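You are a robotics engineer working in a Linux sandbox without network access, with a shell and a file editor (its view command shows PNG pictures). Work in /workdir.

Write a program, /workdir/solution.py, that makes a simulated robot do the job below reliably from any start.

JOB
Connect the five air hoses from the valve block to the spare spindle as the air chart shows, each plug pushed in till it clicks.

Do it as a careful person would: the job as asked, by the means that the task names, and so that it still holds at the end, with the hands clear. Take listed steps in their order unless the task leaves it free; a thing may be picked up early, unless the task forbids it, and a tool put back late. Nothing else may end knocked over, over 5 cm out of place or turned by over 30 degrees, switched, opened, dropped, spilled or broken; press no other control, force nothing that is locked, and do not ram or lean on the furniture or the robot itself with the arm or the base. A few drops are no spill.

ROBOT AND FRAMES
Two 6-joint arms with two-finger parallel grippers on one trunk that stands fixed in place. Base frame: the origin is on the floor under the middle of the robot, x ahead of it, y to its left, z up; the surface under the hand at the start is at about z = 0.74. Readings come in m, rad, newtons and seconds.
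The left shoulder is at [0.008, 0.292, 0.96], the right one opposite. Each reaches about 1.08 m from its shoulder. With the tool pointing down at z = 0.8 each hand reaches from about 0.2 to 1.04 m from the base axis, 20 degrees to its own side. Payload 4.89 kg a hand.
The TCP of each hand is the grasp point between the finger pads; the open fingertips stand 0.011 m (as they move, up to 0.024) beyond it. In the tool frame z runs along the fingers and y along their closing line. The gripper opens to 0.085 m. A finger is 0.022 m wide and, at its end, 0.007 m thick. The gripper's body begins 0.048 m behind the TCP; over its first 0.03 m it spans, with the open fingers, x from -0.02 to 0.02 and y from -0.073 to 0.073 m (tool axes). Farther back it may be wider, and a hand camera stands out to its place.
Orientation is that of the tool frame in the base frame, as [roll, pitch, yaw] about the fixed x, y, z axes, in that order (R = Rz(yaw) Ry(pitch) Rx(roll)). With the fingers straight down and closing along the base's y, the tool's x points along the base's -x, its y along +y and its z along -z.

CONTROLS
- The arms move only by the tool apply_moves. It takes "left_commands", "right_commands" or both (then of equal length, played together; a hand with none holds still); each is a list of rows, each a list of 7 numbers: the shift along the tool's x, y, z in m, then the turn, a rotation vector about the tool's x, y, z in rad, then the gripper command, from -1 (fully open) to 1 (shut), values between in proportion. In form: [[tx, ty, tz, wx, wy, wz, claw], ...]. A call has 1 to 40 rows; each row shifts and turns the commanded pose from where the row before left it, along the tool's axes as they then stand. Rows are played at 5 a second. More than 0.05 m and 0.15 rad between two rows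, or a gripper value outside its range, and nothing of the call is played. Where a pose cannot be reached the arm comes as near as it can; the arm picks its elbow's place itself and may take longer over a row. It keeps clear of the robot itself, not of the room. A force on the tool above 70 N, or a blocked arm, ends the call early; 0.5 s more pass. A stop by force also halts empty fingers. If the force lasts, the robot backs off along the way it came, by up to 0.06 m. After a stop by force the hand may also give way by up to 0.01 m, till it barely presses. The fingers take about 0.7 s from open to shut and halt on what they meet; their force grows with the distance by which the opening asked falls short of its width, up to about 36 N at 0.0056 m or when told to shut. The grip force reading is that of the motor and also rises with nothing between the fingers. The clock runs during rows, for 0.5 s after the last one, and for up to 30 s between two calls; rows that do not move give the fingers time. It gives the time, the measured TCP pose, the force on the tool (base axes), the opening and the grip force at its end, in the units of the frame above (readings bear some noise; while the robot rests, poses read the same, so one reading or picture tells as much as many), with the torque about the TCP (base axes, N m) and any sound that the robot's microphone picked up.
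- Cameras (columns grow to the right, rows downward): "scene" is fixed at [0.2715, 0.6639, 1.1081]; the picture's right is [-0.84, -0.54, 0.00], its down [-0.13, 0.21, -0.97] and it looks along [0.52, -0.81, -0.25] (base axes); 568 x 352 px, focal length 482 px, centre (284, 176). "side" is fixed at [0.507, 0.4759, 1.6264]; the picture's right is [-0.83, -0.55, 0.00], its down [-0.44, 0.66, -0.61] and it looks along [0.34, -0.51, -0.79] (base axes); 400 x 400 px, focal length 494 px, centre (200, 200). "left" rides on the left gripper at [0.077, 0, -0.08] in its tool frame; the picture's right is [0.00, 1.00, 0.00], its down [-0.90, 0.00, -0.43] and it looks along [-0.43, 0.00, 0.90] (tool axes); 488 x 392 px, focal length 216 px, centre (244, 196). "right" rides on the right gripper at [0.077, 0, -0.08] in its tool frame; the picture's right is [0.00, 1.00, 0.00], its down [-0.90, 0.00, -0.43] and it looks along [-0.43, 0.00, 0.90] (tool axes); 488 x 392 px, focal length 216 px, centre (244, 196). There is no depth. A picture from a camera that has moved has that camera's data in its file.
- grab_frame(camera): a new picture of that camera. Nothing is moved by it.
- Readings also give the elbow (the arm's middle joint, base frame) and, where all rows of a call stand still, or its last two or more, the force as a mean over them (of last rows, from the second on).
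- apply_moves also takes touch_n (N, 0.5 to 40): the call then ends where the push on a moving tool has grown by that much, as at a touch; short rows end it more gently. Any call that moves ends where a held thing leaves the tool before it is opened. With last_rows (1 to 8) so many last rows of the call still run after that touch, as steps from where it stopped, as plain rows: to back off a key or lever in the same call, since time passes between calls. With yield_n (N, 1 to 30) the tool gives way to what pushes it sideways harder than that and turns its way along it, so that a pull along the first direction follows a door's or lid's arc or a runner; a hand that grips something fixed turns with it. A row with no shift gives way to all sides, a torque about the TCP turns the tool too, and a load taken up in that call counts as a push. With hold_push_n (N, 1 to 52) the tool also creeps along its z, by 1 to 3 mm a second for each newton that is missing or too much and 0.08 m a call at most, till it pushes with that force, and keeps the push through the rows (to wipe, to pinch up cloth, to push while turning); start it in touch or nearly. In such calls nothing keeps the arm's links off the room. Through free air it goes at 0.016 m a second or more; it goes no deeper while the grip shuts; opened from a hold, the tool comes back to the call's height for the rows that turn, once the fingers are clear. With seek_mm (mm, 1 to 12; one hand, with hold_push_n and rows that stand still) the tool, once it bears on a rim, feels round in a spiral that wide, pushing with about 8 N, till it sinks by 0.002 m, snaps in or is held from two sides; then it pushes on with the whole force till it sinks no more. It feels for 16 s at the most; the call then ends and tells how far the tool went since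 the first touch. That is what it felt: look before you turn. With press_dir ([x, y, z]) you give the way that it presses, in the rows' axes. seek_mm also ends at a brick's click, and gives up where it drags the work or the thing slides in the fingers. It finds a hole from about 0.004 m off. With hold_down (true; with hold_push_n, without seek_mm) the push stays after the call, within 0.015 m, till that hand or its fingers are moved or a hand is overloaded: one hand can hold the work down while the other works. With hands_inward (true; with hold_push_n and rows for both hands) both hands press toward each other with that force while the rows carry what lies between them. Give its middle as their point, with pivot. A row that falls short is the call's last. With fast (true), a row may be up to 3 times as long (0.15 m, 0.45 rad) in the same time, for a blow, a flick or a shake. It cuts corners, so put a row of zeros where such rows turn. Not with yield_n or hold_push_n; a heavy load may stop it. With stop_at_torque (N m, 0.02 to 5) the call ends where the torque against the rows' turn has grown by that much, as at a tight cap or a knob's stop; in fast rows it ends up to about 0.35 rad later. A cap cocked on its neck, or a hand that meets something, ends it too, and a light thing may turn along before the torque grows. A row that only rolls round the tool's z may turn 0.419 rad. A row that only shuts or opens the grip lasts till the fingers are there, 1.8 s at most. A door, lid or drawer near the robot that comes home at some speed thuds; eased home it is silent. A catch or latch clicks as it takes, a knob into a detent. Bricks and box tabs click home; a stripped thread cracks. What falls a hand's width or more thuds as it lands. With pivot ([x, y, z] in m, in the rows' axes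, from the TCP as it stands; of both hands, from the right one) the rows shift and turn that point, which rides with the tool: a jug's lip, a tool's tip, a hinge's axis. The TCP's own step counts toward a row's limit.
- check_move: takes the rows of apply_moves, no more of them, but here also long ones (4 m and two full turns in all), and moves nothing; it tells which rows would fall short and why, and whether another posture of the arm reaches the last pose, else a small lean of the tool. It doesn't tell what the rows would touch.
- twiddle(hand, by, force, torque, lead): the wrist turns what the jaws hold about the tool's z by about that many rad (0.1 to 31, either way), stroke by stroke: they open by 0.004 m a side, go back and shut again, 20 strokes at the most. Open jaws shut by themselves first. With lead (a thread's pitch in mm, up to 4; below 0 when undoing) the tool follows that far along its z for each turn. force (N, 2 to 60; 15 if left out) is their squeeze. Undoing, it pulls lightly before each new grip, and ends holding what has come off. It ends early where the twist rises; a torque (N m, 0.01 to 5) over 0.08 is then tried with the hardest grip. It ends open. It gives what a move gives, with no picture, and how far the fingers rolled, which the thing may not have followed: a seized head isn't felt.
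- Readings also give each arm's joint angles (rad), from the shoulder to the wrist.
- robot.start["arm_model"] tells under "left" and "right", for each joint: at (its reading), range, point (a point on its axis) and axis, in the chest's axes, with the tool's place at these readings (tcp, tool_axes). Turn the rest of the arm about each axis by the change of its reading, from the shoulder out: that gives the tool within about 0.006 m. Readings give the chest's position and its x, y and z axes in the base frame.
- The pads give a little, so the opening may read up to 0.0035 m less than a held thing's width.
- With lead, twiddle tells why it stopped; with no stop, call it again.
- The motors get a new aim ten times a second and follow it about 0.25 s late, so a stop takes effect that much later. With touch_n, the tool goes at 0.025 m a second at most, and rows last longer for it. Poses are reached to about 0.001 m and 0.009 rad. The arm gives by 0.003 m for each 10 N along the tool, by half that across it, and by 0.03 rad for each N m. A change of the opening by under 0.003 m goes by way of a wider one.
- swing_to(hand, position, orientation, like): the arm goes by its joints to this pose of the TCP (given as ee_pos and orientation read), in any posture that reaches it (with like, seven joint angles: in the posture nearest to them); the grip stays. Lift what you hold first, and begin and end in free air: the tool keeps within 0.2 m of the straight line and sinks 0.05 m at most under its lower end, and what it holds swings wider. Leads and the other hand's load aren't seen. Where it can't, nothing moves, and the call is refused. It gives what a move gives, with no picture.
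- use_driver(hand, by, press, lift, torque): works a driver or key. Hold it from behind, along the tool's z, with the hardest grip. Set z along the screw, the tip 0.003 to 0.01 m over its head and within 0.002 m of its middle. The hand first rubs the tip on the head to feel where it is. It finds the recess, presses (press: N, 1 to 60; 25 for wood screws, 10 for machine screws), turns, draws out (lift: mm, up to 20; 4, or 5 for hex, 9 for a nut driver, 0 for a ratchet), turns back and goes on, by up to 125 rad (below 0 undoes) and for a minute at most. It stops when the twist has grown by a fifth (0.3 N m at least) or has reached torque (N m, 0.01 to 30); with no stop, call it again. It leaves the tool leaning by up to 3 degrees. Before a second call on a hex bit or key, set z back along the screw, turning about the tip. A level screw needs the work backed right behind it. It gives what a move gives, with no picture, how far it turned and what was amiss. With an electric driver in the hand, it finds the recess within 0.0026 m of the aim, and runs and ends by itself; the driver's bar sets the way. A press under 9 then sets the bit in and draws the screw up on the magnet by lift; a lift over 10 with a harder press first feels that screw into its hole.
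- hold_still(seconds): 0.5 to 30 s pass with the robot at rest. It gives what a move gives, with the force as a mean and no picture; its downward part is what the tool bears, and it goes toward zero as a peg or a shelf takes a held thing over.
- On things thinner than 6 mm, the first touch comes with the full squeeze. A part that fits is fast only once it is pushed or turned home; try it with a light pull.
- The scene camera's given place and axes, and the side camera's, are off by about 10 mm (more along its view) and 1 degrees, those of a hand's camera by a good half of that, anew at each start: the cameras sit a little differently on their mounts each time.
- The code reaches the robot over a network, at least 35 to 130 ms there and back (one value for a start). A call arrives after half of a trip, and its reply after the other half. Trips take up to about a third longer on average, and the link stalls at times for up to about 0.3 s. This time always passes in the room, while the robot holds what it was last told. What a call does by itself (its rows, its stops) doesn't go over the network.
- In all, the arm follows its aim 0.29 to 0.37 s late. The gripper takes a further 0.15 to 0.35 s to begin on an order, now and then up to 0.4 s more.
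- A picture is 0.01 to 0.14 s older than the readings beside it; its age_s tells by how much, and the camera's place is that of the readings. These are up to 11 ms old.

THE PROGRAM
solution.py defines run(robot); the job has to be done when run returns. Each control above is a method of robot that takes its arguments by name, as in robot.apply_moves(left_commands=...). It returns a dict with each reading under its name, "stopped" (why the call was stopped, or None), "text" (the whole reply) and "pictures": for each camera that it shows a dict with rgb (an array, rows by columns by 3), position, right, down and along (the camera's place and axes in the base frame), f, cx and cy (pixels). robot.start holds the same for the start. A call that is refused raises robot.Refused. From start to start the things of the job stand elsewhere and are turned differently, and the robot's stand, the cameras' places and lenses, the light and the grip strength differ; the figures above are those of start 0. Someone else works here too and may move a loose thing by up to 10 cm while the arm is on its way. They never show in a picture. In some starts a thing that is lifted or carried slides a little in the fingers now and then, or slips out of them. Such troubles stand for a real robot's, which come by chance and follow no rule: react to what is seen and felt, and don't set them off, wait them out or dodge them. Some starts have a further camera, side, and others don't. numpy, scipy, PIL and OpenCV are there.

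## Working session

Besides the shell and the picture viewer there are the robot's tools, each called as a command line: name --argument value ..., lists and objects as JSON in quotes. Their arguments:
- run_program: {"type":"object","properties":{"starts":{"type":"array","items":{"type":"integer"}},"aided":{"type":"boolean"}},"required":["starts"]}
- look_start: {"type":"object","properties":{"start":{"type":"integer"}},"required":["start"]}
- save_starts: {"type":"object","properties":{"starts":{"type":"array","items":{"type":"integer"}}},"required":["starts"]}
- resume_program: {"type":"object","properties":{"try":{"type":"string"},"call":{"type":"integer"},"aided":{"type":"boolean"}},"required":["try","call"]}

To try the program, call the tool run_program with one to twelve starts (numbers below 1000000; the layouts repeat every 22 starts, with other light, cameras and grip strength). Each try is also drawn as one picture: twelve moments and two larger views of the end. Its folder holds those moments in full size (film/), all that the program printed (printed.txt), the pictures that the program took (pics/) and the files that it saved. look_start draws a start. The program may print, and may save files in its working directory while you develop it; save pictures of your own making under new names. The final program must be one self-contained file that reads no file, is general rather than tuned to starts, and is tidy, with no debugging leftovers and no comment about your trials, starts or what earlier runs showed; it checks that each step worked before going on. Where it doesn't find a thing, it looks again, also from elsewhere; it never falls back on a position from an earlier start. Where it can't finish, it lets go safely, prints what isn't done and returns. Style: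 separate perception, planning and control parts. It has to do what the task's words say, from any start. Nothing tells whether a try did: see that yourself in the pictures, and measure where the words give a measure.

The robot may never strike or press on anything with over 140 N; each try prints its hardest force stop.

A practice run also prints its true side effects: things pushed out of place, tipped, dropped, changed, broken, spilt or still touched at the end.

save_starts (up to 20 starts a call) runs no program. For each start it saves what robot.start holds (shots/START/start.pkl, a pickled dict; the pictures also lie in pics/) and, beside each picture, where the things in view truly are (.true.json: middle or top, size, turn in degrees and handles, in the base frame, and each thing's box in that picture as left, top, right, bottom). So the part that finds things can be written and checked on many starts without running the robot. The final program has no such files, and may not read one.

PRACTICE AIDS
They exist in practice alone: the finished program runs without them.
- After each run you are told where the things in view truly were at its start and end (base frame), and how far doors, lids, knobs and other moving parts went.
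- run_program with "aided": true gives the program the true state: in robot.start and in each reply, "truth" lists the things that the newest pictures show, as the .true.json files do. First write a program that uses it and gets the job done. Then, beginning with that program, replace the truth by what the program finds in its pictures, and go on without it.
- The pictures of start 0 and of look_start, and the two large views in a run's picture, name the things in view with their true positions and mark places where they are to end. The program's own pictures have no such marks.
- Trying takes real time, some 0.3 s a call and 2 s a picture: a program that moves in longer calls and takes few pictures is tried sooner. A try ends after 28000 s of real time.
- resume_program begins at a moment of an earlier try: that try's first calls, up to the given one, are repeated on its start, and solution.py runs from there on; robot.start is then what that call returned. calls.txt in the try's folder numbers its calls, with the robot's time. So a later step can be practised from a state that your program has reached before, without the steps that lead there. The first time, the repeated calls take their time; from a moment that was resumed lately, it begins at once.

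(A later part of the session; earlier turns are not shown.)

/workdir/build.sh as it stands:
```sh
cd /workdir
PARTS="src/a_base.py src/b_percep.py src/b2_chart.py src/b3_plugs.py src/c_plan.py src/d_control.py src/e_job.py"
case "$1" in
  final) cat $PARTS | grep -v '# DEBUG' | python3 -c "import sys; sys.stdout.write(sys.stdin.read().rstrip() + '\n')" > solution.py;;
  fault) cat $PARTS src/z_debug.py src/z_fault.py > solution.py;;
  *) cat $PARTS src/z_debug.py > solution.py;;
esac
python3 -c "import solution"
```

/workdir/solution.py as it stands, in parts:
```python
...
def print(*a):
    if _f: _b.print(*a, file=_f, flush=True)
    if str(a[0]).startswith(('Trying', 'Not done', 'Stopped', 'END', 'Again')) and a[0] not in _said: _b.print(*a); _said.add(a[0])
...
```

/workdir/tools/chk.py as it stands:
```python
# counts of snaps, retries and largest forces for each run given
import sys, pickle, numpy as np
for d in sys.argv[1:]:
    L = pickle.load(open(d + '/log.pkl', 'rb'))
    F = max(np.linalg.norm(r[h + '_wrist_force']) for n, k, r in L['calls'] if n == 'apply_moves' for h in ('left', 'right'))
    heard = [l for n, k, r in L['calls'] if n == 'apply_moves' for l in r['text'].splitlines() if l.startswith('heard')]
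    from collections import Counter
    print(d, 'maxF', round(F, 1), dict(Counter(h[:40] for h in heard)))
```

run_program --starts '[1110,1111,1112,1113,1114,1115,1116,1117,1119,1120,1121,1127]'

```text
start 1110: the program ran to its end; ended at 542 s after 253 calls; force stops 0; side effects: none; picture: runs/027_start1110/film.png
truly, at the start (base frame, m): green air hose middle [0.653, -0.046, 0.744]; green hose plug middle [0.654, 0.288, 0.748], turned 1.0 degrees; green hose plug middle [0.651, -0.379, 0.748], turned 179.0 degrees; blue air hose middle [0.689, -0.093, 0.744]; blue hose plug middle [0.689, 0.229, 0.748], turned 152.0 degrees; blue hose plug middle [0.69, -0.414, 0.748], turned 9.0 degrees; orange air hose middle [0.733, -0.105, 0.744]; orange hose plug middle [0.73, 0.229, 0.748], turned 1.0 degrees; orange hose plug middle [0.734, -0.438, 0.748], turned 180.0 degrees; red air hose middle [0.852, 0.041, 0.744]; red hose plug middle [0.868, 0.362, 0.748], turned 176.0 degrees; red hose plug middle [0.838, -0.28, 0.748], turned -2.0 degrees; yellow air hose middle [0.813, -0.105, 0.744]; yellow hose plug middle [0.837, 0.227, 0.748], turned -3.0 degrees; yellow hose plug middle [0.787, -0.438, 0.748], turned 175.0 degrees
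truly, at the end (base frame, m): green air hose middle [0.702, -0.107, 0.761]; green hose plug middle [0.864, 0.031, 0.782], turned -69.0 degrees; green hose plug middle [0.864, -0.255, 0.782], turned -95.0 degrees; blue air hose middle [0.726, -0.003, 0.763]; blue hose plug middle [0.864, 0.193, 0.782], turned 20.0 degrees; blue hose plug middle [0.864, -0.201, 0.782], turned -89.0 degrees; orange air hose middle [0.704, -0.185, 0.758]; orange hose plug middle [0.864, -0.023, 0.782], turned -89.0 degrees; orange hose plug middle [0.864, -0.309, 0.782], turned -89.0 degrees; red air hose middle [0.711, 0.005, 0.755]; red hose plug middle [0.864, 0.139, 0.782], turned 34.0 degrees; red hose plug middle [0.864, -0.147, 0.782], turned -105.0 degrees; yellow air hose middle [0.736, -0.147, 0.759]; yellow hose plug middle [0.864, 0.085, 0.782], turned -52.0 degrees; yellow hose plug middle [0.864, -0.363, 0.782], turned -89.0 degrees
Trying again: the blue hose does not lie as it seemed to.
END t 541.9 calls 253 cpu 38

start 1111: the program ran to its end; ended at 548 s after 249 calls; force stops 0; side effects: none; picture: runs/027_start1111/film.png
truly, at the start (base frame, m): green air hose middle [0.703, 0.083, 0.745]; green hose plug middle [0.747, 0.413, 0.748], turned 172.0 degrees; green hose plug middle [0.649, -0.246, 0.748], turned -8.0 degrees; blue air hose middle [0.648, 0.085, 0.744]; blue hose plug middle [0.623, 0.405, 0.748], turned -176.0 degrees; blue hose plug middle [0.716, -0.227, 0.748], turned 19.0 degrees; orange air hose middle [0.733, -0.006, 0.745]; orange hose plug middle [0.717, 0.327, 0.748], turned -8.0 degrees; orange hose plug middle [0.741, -0.339, 0.748], turned -179.0 degrees; red air hose middle [0.84, -0.116, 0.744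]; red hose plug middle [0.831, 0.206, 0.748], turned -176.0 degrees; red hose plug middle [0.843, -0.437, 0.748], turned 1.0 degrees; yellow air hose middle [0.854, 0.05, 0.744]; yellow hose plug middle [0.847, 0.384, 0.748], turned 2.0 degrees; yellow hose plug middle [0.858, -0.283, 0.748], turned -180.0 degrees
truly, at the end (base frame, m): green air hose middle [0.702, -0.054, 0.761]; green hose plug middle [0.864, 0.081, 0.782], turned 75.0 degrees; green hose plug middle [0.864, -0.205, 0.782], turned -83.0 degrees; blue air hose middle [0.728, 0.045, 0.762]; blue hose plug middle [0.864, 0.243, 0.782], turned 92.0 degrees; blue hose plug middle [0.864, -0.151, 0.782], turned 88.0 degrees; orange air hose middle [0.707, -0.14, 0.759]; orange hose plug middle [0.864, 0.027, 0.782], turned -88.0 degrees; orange hose plug middle [0.864, -0.259, 0.782], turned -90.0 degrees; red air hose middle [0.712, 0.036, 0.755]; red hose plug middle [0.864, 0.189, 0.782], turned 91.0 degrees; red hose plug middle [0.864, -0.097, 0.782], turned -93.0 degrees; yellow air hose middle [0.735, -0.087, 0.757]; yellow hose plug middle [0.864, 0.135, 0.782], turned -90.0 degrees; yellow hose plug middle [0.864, -0.313, 0.782], turned -91.0 degrees
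END t 547.5 calls 249 cpu 38

start 1112: the program ran to its end; ended at 514 s after 245 calls; force stops 0; side effects: none; picture: runs/027_start1112/film.png
truly, at the start (base frame, m): green air hose middle [0.715, -0.05, 0.744]; green hose plug middle [0.722, 0.283, 0.748], turned 0.0 degrees; green hose plug middle [0.707, -0.384, 0.748], turned 178.0 degrees; blue air hose middle [0.646, -0.103, 0.744]; blue hose plug middle [0.622, 0.217, 0.748], turned 156.0 degrees; blue hose plug middle [0.669, -0.424, 0.748], turned 13.0 degrees; orange air hose middle [0.781, -0.054, 0.745]; orange hose plug middle [0.774, 0.279, 0.748], turned -176.0 degrees; orange hose plug middle [0.802, -0.386, 0.748], turned -1.0 degrees; red air hose middle [0.803, -0.197, 0.746]; red hose plug middle [0.855, 0.12, 0.748], turned 171.0 degrees; red hose plug middle [0.762, -0.515, 0.748], turned -5.0 degrees; yellow air hose middle [0.791, -0.141, 0.745]; yellow hose plug middle [0.744, 0.184, 0.748], turned 175.0 degrees; yellow hose plug middle [0.864, -0.464, 0.748], turned 7.0 degrees
truly, at the end (base frame, m): green air hose middle [0.718, -0.135, 0.761]; green hose plug middle [0.864, -0.019, 0.782], turned -90.0 degrees; green hose plug middle [0.864, -0.305, 0.782], turned -88.0 degrees; blue air hose middle [0.726, -0.06, 0.762]; blue hose plug middle [0.864, 0.143, 0.782], turned -19.0 degrees; blue hose plug middle [0.864, -0.251, 0.782], turned -84.0 degrees; orange air hose middle [0.744, -0.148, 0.77]; orange hose plug middle [0.864, -0.073, 0.782], turned -91.0 degrees; orange hose plug middle [0.864, -0.359, 0.782], turned 87.0 degrees; red air hose middle [0.749, -0.11, 0.762]; red hose plug middle [0.864, 0.089, 0.782], turned 90.0 degrees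; red hose plug middle [0.864, -0.198, 0.782], turned 94.0 degrees; yellow air hose middle [0.747, -0.168, 0.758]; yellow hose plug middle [0.864, 0.035, 0.782], turned -89.0 degrees; yellow hose plug middle [0.864, -0.413, 0.782], turned -91.0 degrees
END t 514.1 calls 245 cpu 38

start 1113: the program ran to its end; ended at 506 s after 245 calls; force stops 0; side effects: none; picture: runs/027_start1113/film.png
truly, at the start (base frame, m): green air hose middle [0.696, 0.036, 0.745]; green hose plug middle [0.715, 0.368, 0.748], turned 173.0 degrees; green hose plug middle [0.649, -0.292, 0.748], turned -16.0 degrees; blue air hose middle [0.667, -0.086, 0.744]; blue hose plug middle [0.667, 0.232, 0.748], turned 171.0 degrees; blue hose plug middle [0.678, -0.405, 0.748], turned -6.0 degrees; orange air hose middle [0.729, -0.111, 0.744]; orange hose plug middle [0.739, 0.223, 0.748], turned -1.0 degrees; orange hose plug middle [0.717, -0.444, 0.748], turned 177.0 degrees; red air hose middle [0.805, -0.116, 0.745]; red hose plug middle [0.781, 0.201, 0.748], turned -3.0 degrees; red hose plug middle [0.862, -0.431, 0.748], turned -173.0 degrees; yellow air hose middle [0.836, 0.001, 0.744]; yellow hose plug middle [0.83, 0.334, 0.748], turned 1.0 degrees; yellow hose plug middle [0.795, -0.326, 0.748], turned 159.0 degrees
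truly, at the end (base frame, m): green air hose middle [0.702, -0.104, 0.761]; green hose plug middle [0.864, 0.031, 0.782], turned -85.0 degrees; green hose plug middle [0.864, -0.255, 0.782], turned -92.0 degrees; blue air hose middle [0.726, -0.003, 0.763]; blue hose plug middle [0.864, 0.193, 0.782], turned 80.0 degrees; blue hose plug middle [0.864, -0.201, 0.782], turned -97.0 degrees; orange air hose middle [0.703, -0.181, 0.759]; orange hose plug middle [0.864, -0.023, 0.782], turned -88.0 degrees; orange hose plug middle [0.864, -0.309, 0.782], turned -89.0 degrees; red air hose middle [0.717, -0.029, 0.757]; red hose plug middle [0.864, 0.139, 0.782], turned -85.0 degrees; red hose plug middle [0.864, -0.147, 0.782], turned -91.0 degrees; yellow air hose middle [0.734, -0.135, 0.758]; yellow hose plug middle [0.864, 0.085, 0.782], turned -87.0 degrees; yellow hose plug middle [0.864, -0.363, 0.782], turned -92.0 degrees
END t 505.8 calls 245 cpu 35

start 1114: the program ran to its end; ended at 480 s after 233 calls; force stops 0; side effects: none; picture: runs/027_start1114/film.png
truly, at the start (base frame, m): green air hose middle [0.651, -0.049, 0.744]; green hose plug middle [0.652, 0.284, 0.748], turned 1.0 degrees; green hose plug middle [0.649, -0.383, 0.748], turned 179.0 degrees; blue air hose middle [0.713, 0.002, 0.744]; blue hose plug middle [0.718, 0.323, 0.748], turned 15.0 degrees; blue hose plug middle [0.708, -0.32, 0.748], turned 107.0 degrees; orange air hose middle [0.842, 0.013, 0.744]; orange hose plug middle [0.814, 0.344, 0.748], turned -174.0 degrees; orange hose plug middle [0.854, -0.32, 0.748], turned 2.0 degrees; red air hose middle [0.773, -0.105, 0.744]; red hose plug middle [0.766, 0.217, 0.748], turned -179.0 degrees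; red hose plug middle [0.783, -0.426, 0.748], turned 2.0 degrees; yellow air hose middle [0.79, -0.137, 0.746]; yellow hose plug middle [0.692, 0.18, 0.748], turned -148.0 degrees; yellow hose plug middle [0.852, -0.464, 0.748], turned 7.0 degrees
truly, at the end (base frame, m): green air hose middle [0.702, -0.108, 0.761]; green hose plug middle [0.864, 0.031, 0.782], turned -86.0 degrees; green hose plug middle [0.864, -0.255, 0.782], turned -92.0 degrees; blue air hose middle [0.726, -0.003, 0.763]; blue hose plug middle [0.864, 0.193, 0.782], turned 135.0 degrees; blue hose plug middle [0.864, -0.201, 0.782], turned -91.0 degrees; orange air hose middle [0.718, -0.166, 0.762]; orange hose plug middle [0.864, -0.023, 0.782], turned -90.0 degrees; orange hose plug middle [0.864, -0.309, 0.782], turned -89.0 degrees; red air hose middle [0.714, -0.018, 0.758]; red hose plug middle [0.864, 0.139, 0.782], turned 76.0 degrees; red hose plug middle [0.864, -0.147, 0.782], turned -87.0 degrees; yellow air hose middle [0.731, -0.137, 0.758]; yellow hose plug middle [0.864, 0.085, 0.782], turned 87.0 degrees; yellow hose plug middle [0.864, -0.363, 0.782], turned -101.0 degrees
END t 480.4 calls 233 cpu 36

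start 1115: the program ran to its end; ended at 522 s after 243 calls; force stops 0; side effects: none; picture: runs/027_start1115/film.png
truly, at the start (base frame, m): green air hose middle [0.628, -0.111, 0.744]; green hose plug middle [0.617, 0.222, 0.748], turned 3.0 degrees; green hose plug middle [0.636, -0.445, 0.748], turned -179.0 degrees; blue air hose middle [0.68, -0.018, 0.744]; blue hose plug middle [0.688, 0.303, 0.748], turned 150.0 degrees; blue hose plug middle [0.672, -0.34, 0.748], turned 7.0 degrees; orange air hose middle [0.758, -0.172, 0.744]; orange hose plug middle [0.72, 0.159, 0.748], turned 8.0 degrees; orange hose plug middle [0.796, -0.504, 0.748], turned -175.0 degrees; red air hose middle [0.848, -0.008, 0.744]; red hose plug middle [0.901, 0.309, 0.748], turned -10.0 degrees; red hose plug middle [0.803, -0.327, 0.748], turned 171.0 degrees; yellow air hose middle [0.826, -0.05, 0.745]; yellow hose plug middle [0.816, 0.281, 0.748], turned -6.0 degrees; yellow hose plug middle [0.827, -0.381, 0.748], turned 170.0 degrees
truly, at the end (base frame, m): green air hose middle [0.703, -0.125, 0.761]; green hose plug middle [0.864, 0.031, 0.782], turned -90.0 degrees; green hose plug middle [0.864, -0.255, 0.782], turned -92.0 degrees; blue air hose middle [0.725, -0.006, 0.762]; blue hose plug middle [0.864, 0.193, 0.782], turned -74.0 degrees; blue hose plug middle [0.864, -0.201, 0.782], turned -93.0 degrees; orange air hose middle [0.704, -0.177, 0.758]; orange hose plug middle [0.864, -0.023, 0.782], turned -88.0 degrees; orange hose plug middle [0.864, -0.309, 0.782], turned -89.0 degrees; red air hose middle [0.724, -0.008, 0.76]; red hose plug middle [0.864, 0.139, 0.782], turned -62.0 degrees; red hose plug middle [0.864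, -0.147, 0.782], turned -90.0 degrees; yellow air hose middle [0.75, -0.125, 0.756]; yellow hose plug middle [0.864, 0.085, 0.782], turned -87.0 degrees; yellow hose plug middle [0.864, -0.363, 0.782], turned -104.0 degrees
END t 521.6 calls 243 cpu 35

start 1116: the program ran to its end; ended at 516 s after 246 calls; force stops 0; side effects: none; picture: runs/027_start1116/film.png
truly, at the start (base frame, m): green air hose middle [0.705, -0.168, 0.745]; green hose plug middle [0.634, 0.156, 0.748], turned 6.0 degrees; green hose plug middle [0.756, -0.494, 0.748], turned 178.0 degrees; blue air hose middle [0.685, -0.033, 0.744]; blue hose plug middle [0.666, 0.286, 0.748], turned 12.0 degrees; blue hose plug middle [0.676, -0.354, 0.748], turned -178.0 degrees; orange air hose middle [0.864, -0.149, 0.744]; orange hose plug middle [0.861, 0.185, 0.748], turned 1.0 degrees; orange hose plug middle [0.864, -0.482, 0.748], turned 179.0 degrees; red air hose middle [0.781, -0.072, 0.744]; red hose plug middle [0.78, 0.25, 0.748], turned 180.0 degrees; red hose plug middle [0.785, -0.393, 0.748], turned 1.0 degrees; yellow air hose middle [0.842, -0.025, 0.744]; yellow hose plug middle [0.848, 0.308, 0.748], turned 0.0 degrees; yellow hose plug middle [0.834, -0.359, 0.748], turned 178.0 degrees
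truly, at the end (base frame, m): green air hose middle [0.702, -0.12, 0.761]; green hose plug middle [0.864, 0.031, 0.782], turned 88.0 degrees; green hose plug middle [0.864, -0.255, 0.782], turned 109.0 degrees; blue air hose middle [0.726, -0.001, 0.767]; blue hose plug middle [0.864, 0.193, 0.782], turned 36.0 degrees; blue hose plug middle [0.864, -0.201, 0.782], turned -88.0 degrees; orange air hose middle [0.705, -0.186, 0.758]; orange hose plug middle [0.864, -0.023, 0.782], turned -85.0 degrees; orange hose plug middle [0.864, -0.309, 0.782], turned -90.0 degrees; red air hose middle [0.711, -0.012, 0.759]; red hose plug middle [0.864, 0.139, 0.782], turned 87.0 degrees; red hose plug middle [0.864, -0.147, 0.782], turned -87.0 degrees; yellow air hose middle [0.733, -0.136, 0.758]; yellow hose plug middle [0.864, 0.085, 0.782], turned -88.0 degrees; yellow hose plug middle [0.864, -0.363, 0.782], turned -89.0 degrees
END t 516.3 calls 246 cpu 36

start 1117: the program ran to its end; ended at 569 s after 277 calls; force stops 0; side effects: none; picture: runs/027_start1117/film.png
truly, at the start (base frame, m): green air hose middle [0.634, -0.1, 0.744]; green hose plug middle [0.648, 0.233, 0.748], turned -2.0 degrees; green hose plug middle [0.618, -0.433, 0.748], turned 176.0 degrees; blue air hose middle [0.689, -0.116, 0.744]; blue hose plug middle [0.684, 0.206, 0.748], turned 153.0 degrees; blue hose plug middle [0.694, -0.437, 0.748], turned 9.0 degrees; orange air hose middle [0.758, 0.026, 0.744]; orange hose plug middle [0.791, 0.358, 0.748], turned -4.0 degrees; orange hose plug middle [0.723, -0.306, 0.748], turned 173.0 degrees; red air hose middle [0.764, -0.09, 0.746]; red hose plug middle [0.73, 0.226, 0.748], turned 19.0 degrees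; red hose plug middle [0.755, -0.411, 0.748], turned 178.0 degrees; yellow air hose middle [0.85, -0.134, 0.744]; yellow hose plug middle [0.835, 0.199, 0.748], turned 3.0 degrees; yellow hose plug middle [0.864, -0.467, 0.748], turned -178.0 degrees
truly, at the end (base frame, m): green air hose middle [0.701, -0.122, 0.762]; green hose plug middle [0.864, 0.031, 0.782], turned -87.0 degrees; green hose plug middle [0.864, -0.255, 0.781], turned -96.0 degrees; blue air hose middle [0.725, -0.001, 0.769]; blue hose plug middle [0.864, 0.193, 0.782], turned -87.0 degrees; blue hose plug middle [0.864, -0.201, 0.782], turned -93.0 degrees; orange air hose middle [0.713, -0.13, 0.759]; orange hose plug middle [0.864, -0.023, 0.782], turned -90.0 degrees; orange hose plug middle [0.864, -0.309, 0.782], turned -91.0 degrees; red air hose middle [0.71, -0.012, 0.762]; red hose plug middle [0.864, 0.139, 0.782], turned -91.0 degrees; red hose plug middle [0.864, -0.147, 0.782], turned -89.0 degrees; yellow air hose middle [0.733, -0.138, 0.757]; yellow hose plug middle [0.864, 0.085, 0.782], turned -74.0 degrees; yellow hose plug middle [0.864, -0.363, 0.782], turned -92.0 degrees
END t 568.6 calls 277 cpu 41

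start 1119: the program ran to its end; ended at 482 s after 233 calls; force stops 0; side effects: none; picture: runs/027_start1119/film.png
truly, at the start (base frame, m): green air hose middle [0.644, -0.094, 0.744]; green hose plug middle [0.634, 0.239, 0.748], turned 2.0 degrees; green hose plug middle [0.652, -0.428, 0.748], turned -179.0 degrees; blue air hose middle [0.765, -0.033, 0.744]; blue hose plug middle [0.785, 0.288, 0.748], turned 18.0 degrees; blue hose plug middle [0.745, -0.354, 0.748], turned 32.0 degrees; orange air hose middle [0.833, -0.233, 0.744]; orange hose plug middle [0.789, 0.096, 0.748], turned -178.0 degrees; orange hose plug middle [0.857, -0.563, 0.748], turned -5.0 degrees; red air hose middle [0.817, -0.14, 0.746]; red hose plug middle [0.875, 0.176, 0.748], turned 177.0 degrees; red hose plug middle [0.766, -0.456, 0.748], turned -3.0 degrees; yellow air hose middle [0.859, -0.071, 0.747]; yellow hose plug middle [0.845, 0.259, 0.748], turned -178.0 degrees; yellow hose plug middle [0.806, -0.389, 0.748], turned -31.0 degrees
truly, at the end (base frame, m): green air hose middle [0.702, -0.159, 0.761]; green hose plug middle [0.864, -0.019, 0.782], turned -89.0 degrees; green hose plug middle [0.864, -0.305, 0.782], turned -90.0 degrees; blue air hose middle [0.727, -0.059, 0.76]; blue hose plug middle [0.864, 0.143, 0.782], turned -74.0 degrees; blue hose plug middle [0.864, -0.251, 0.782], turned -92.0 degrees; orange air hose middle [0.776, -0.231, 0.762]; orange hose plug middle [0.864, -0.073, 0.782], turned -88.0 degrees; orange hose plug middle [0.864, -0.359, 0.782], turned -91.0 degrees; red air hose middle [0.71, -0.048, 0.759]; red hose plug middle [0.864, 0.089, 0.782], turned -89.0 degrees; red hose plug middle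 [0.864, -0.197, 0.782], turned -90.0 degrees; yellow air hose middle [0.738, -0.185, 0.759]; yellow hose plug middle [0.864, 0.035, 0.782], turned 90.0 degrees; yellow hose plug middle [0.864, -0.413, 0.782], turned 90.0 degrees
END t 481.7 calls 233 cpu 35

start 1120: the program ran to its end; ended at 632 s after 293 calls; force stops 0; side effects: none; picture: runs/027_start1120/film.png
truly, at the start (base frame, m): green air hose middle [0.701, 0.056, 0.745]; green hose plug middle [0.683, 0.388, 0.748], turned 180.0 degrees; green hose plug middle [0.717, -0.276, 0.748], turned -2.0 degrees; blue air hose middle [0.636, -0.007, 0.744]; blue hose plug middle [0.657, 0.314, 0.748], turned 44.0 degrees; blue hose plug middle [0.616, -0.328, 0.748], turned 14.0 degrees; orange air hose middle [0.697, -0.039, 0.744]; orange hose plug middle [0.74, 0.291, 0.748], turned -3.0 degrees; orange hose plug middle [0.662, -0.369, 0.748], turned -178.0 degrees; red air hose middle [0.813, 0.025, 0.744]; red hose plug middle [0.867, 0.342, 0.748], turned 170.0 degrees; red hose plug middle [0.761, -0.293, 0.748], turned -9.0 degrees; yellow air hose middle [0.874, -0.13, 0.744]; yellow hose plug middle [0.858, 0.203, 0.748], turned 4.0 degrees; yellow hose plug middle [0.888, -0.463, 0.748], turned -178.0 degrees
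truly, at the end (base frame, m): green air hose middle [0.712, -0.085, 0.761]; green hose plug middle [0.864, 0.031, 0.782], turned -91.0 degrees; green hose plug middle [0.864, -0.255, 0.782], turned -90.0 degrees; blue air hose middle [0.726, -0.013, 0.765]; blue hose plug middle [0.864, 0.193, 0.782], turned -89.0 degrees; blue hose plug middle [0.864, -0.201, 0.782], turned -90.0 degrees; orange air hose middle [0.725, -0.129, 0.759]; orange hose plug middle [0.864, -0.023, 0.782], turned -90.0 degrees; orange hose plug middle [0.864, -0.309, 0.781], turned -91.0 degrees; red air hose middle [0.709, 0.0, 0.759]; red hose plug middle [0.864, 0.139, 0.782], turned 15.0 degrees; red hose plug middle [0.864, -0.147, 0.782], turned -93.0 degrees; yellow air hose middle [0.734, -0.138, 0.757]; yellow hose plug middle [0.864, 0.085, 0.782], turned 87.0 degrees; yellow hose plug middle [0.864, -0.363, 0.782], turned -96.0 degrees
END t 631.5 calls 293 cpu 43

start 1121: the program ran to its end; ended at 557 s after 258 calls; force stops 0; side effects: none; picture: runs/027_start1121/film.png
truly, at the start (base frame, m): green air hose middle [0.626, 0.046, 0.744]; green hose plug middle [0.631, 0.379, 0.748], turned 0.0 degrees; green hose plug middle [0.619, -0.288, 0.748], turned 178.0 degrees; blue air hose middle [0.775, 0.158, 0.745]; blue hose plug middle [0.809, 0.471, 0.748], turned 8.0 degrees; blue hose plug middle [0.659, -0.139, 0.748], turned 152.0 degrees; orange air hose middle [0.68, 0.014, 0.747]; orange hose plug middle [0.756, 0.324, 0.748], turned -26.0 degrees; orange hose plug middle [0.715, -0.31, 0.748], turned -168.0 degrees; red air hose middle [0.726, 0.068, 0.745]; red hose plug middle [0.686, 0.383, 0.748], turned 176.0 degrees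; red hose plug middle [0.781, -0.246, 0.748], turned 3.0 degrees; yellow air hose middle [0.831, 0.027, 0.744]; yellow hose plug middle [0.848, 0.36, 0.748], turned -2.0 degrees; yellow hose plug middle [0.812, -0.306, 0.748], turned 176.0 degrees
truly, at the end (base frame, m): green air hose middle [0.73, -0.014, 0.763]; green hose plug middle [0.864, 0.131, 0.782], turned -89.0 degrees; green hose plug middle [0.864, -0.155, 0.782], turned -89.0 degrees; blue air hose middle [0.727, 0.091, 0.759]; blue hose plug middle [0.864, 0.293, 0.782], turned -88.0 degrees; blue hose plug middle [0.864, -0.101, 0.782], turned -91.0 degrees; orange air hose middle [0.727, -0.035, 0.761]; orange hose plug middle [0.864, 0.077, 0.782], turned -90.0 degrees; orange hose plug middle [0.864, -0.209, 0.782], turned -92.0 degrees; red air hose middle [0.711, 0.096, 0.759]; red hose plug middle [0.864, 0.239, 0.782], turned 88.0 degrees; red hose plug middle [0.864, -0.047, 0.782], turned 98.0 degrees; yellow air hose middle [0.744, -0.041, 0.757]; yellow hose plug middle [0.864, 0.185, 0.782], turned -90.0 degrees; yellow hose plug middle [0.864, -0.263, 0.782], turned -91.0 degrees
END t 556.7 calls 258 cpu 37

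start 1127: the program ran to its end; ended at 498 s after 231 calls; force stops 0; side effects: none; picture: runs/027_start1127/film.png
truly, at the start (base frame, m): green air hose middle [0.662, -0.16, 0.744]; green hose plug middle [0.642, 0.173, 0.748], turned 4.0 degrees; green hose plug middle [0.68, -0.493, 0.748], turned -178.0 degrees; blue air hose middle [0.681, -0.055, 0.744]; blue hose plug middle [0.675, 0.266, 0.748], turned -180.0 degrees; blue hose plug middle [0.689, -0.377, 0.748], turned 2.0 degrees; orange air hose middle [0.741, -0.054, 0.745]; orange hose plug middle [0.779, 0.276, 0.748], turned -15.0 degrees; orange hose plug middle [0.724, -0.387, 0.748], turned 177.0 degrees; red air hose middle [0.766, -0.133, 0.744]; red hose plug middle [0.791, 0.186, 0.748], turned 171.0 degrees; red hose plug middle [0.764, -0.454, 0.748], turned -1.0 degrees; yellow air hose middle [0.779, 0.032, 0.745]; yellow hose plug middle [0.729, 0.362, 0.748], turned -174.0 degrees; yellow hose plug middle [0.818, -0.298, 0.748], turned 4.0 degrees
truly, at the end (base frame, m): green air hose middle [0.702, -0.106, 0.762]; green hose plug middle [0.864, 0.031, 0.782], turned -88.0 degrees; green hose plug middle [0.864, -0.255, 0.782], turned -90.0 degrees; blue air hose middle [0.726, -0.01, 0.764]; blue hose plug middle [0.864, 0.193, 0.782], turned -88.0 degrees; blue hose plug middle [0.865, -0.201, 0.782], turned -90.0 degrees; orange air hose middle [0.703, -0.171, 0.76]; orange hose plug middle [0.864, -0.023, 0.782], turned -90.0 degrees; orange hose plug middle [0.864, -0.309, 0.782], turned -90.0 degrees; red air hose middle [0.714, -0.02, 0.757]; red hose plug middle [0.864, 0.139, 0.782], turned 75.0 degrees; red hose plug middle [0.864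, -0.147, 0.782], turned -91.0 degrees; yellow air hose middle [0.733, -0.139, 0.757]; yellow hose plug middle [0.864, 0.085, 0.782], turned 87.0 degrees; yellow hose plug middle [0.864, -0.363, 0.782], turned -90.0 degrees
END t 498.4 calls 231 cpu 34
```

```bash
cd /workdir && rm -rf src_v10 && cp -r src src_v10 && sh build.sh final && cp solution.py solution_final_v10.py && wc solution.py && awk 'length>120{print FILENAME": "FNR": "length}' solution.py; grep -n -i "debug\|DBG\|open(\|pickle\|truth\|start [0-9]\|trial\|todo" solution.py; grep -n "print(" solution.py; python3 - <<'E'
import ast,re,collections
src=open('/workdir/solution.py').read(); t=ast.parse(src)
names=collections.Counter(re.findall(r'[A-Za-z_][A-Za-z_0-9]*',src))
defs=set()
for n in ast.walk(t):
    if isinstance(n,(ast.FunctionDef,ast.ClassDef)): defs.add(n.name)
    if isinstance(n,ast.Name) and isinstance(n.ctx,ast.Store): defs.add(n.id)
    if isinstance(n,ast.Attribute) and isinstance(n.ctx,ast.Store): defs.add(n.attr)
    if isinstance(n,ast.alias): defs.add(n.asname or n.name)
    if isinstance(n,ast.arg): defs.add(n.arg)
print('used once:',[d for d in defs if names[d]<2 and not d.startswith('__')])
for f in ast.walk(t):
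    if isinstance(f,ast.FunctionDef):
        st={n.id for n in ast.walk(f) if isinstance(n,ast.Name) and isinstance(n.ctx,ast.Store)}|{a.arg for a in f.args.args}
        ld={n.id for n in ast.walk(f) if isinstance(n,ast.Name) and isinstance(n.ctx,ast.Load)}
        if st-ld-{'_','self'}: print(f.name,st-ld-{'_','self'})
E
python3 tools/chk.py runs/027_*
```

```text
 1354  7560 67082 solution.py
1019:        print(f"Trying again: {failure}.")
1351:        print(f"Stopped: {failure}.")
1354:            print(f"Not done: the {colour} hose is not connected to the {name}.")
used once: []
runs/027_start1110 maxF 4.7 {'heard: snap': 10}
runs/027_start1111 maxF 3.4 {'heard: snap': 10}
runs/027_start1112 maxF 5.5 {'heard: snap': 10}
runs/027_start1113 maxF 6.1 {'heard: snap': 10}
runs/027_start1114 maxF 5.5 {'heard: snap': 10}
runs/027_start1115 maxF 4.5 {'heard: snap': 10}
runs/027_start1116 maxF 6.1 {'heard: snap': 10}
runs/027_start1117 maxF 5.4 {'heard: snap': 10}
runs/027_start1119 maxF 5.3 {'heard: snap': 10}
runs/027_start1120 maxF 5.8 {'heard: snap': 10}
runs/027_start1121 maxF 5.4 {'heard: snap': 10}
runs/027_start1127 maxF 5.5 {'heard: snap': 10}
```

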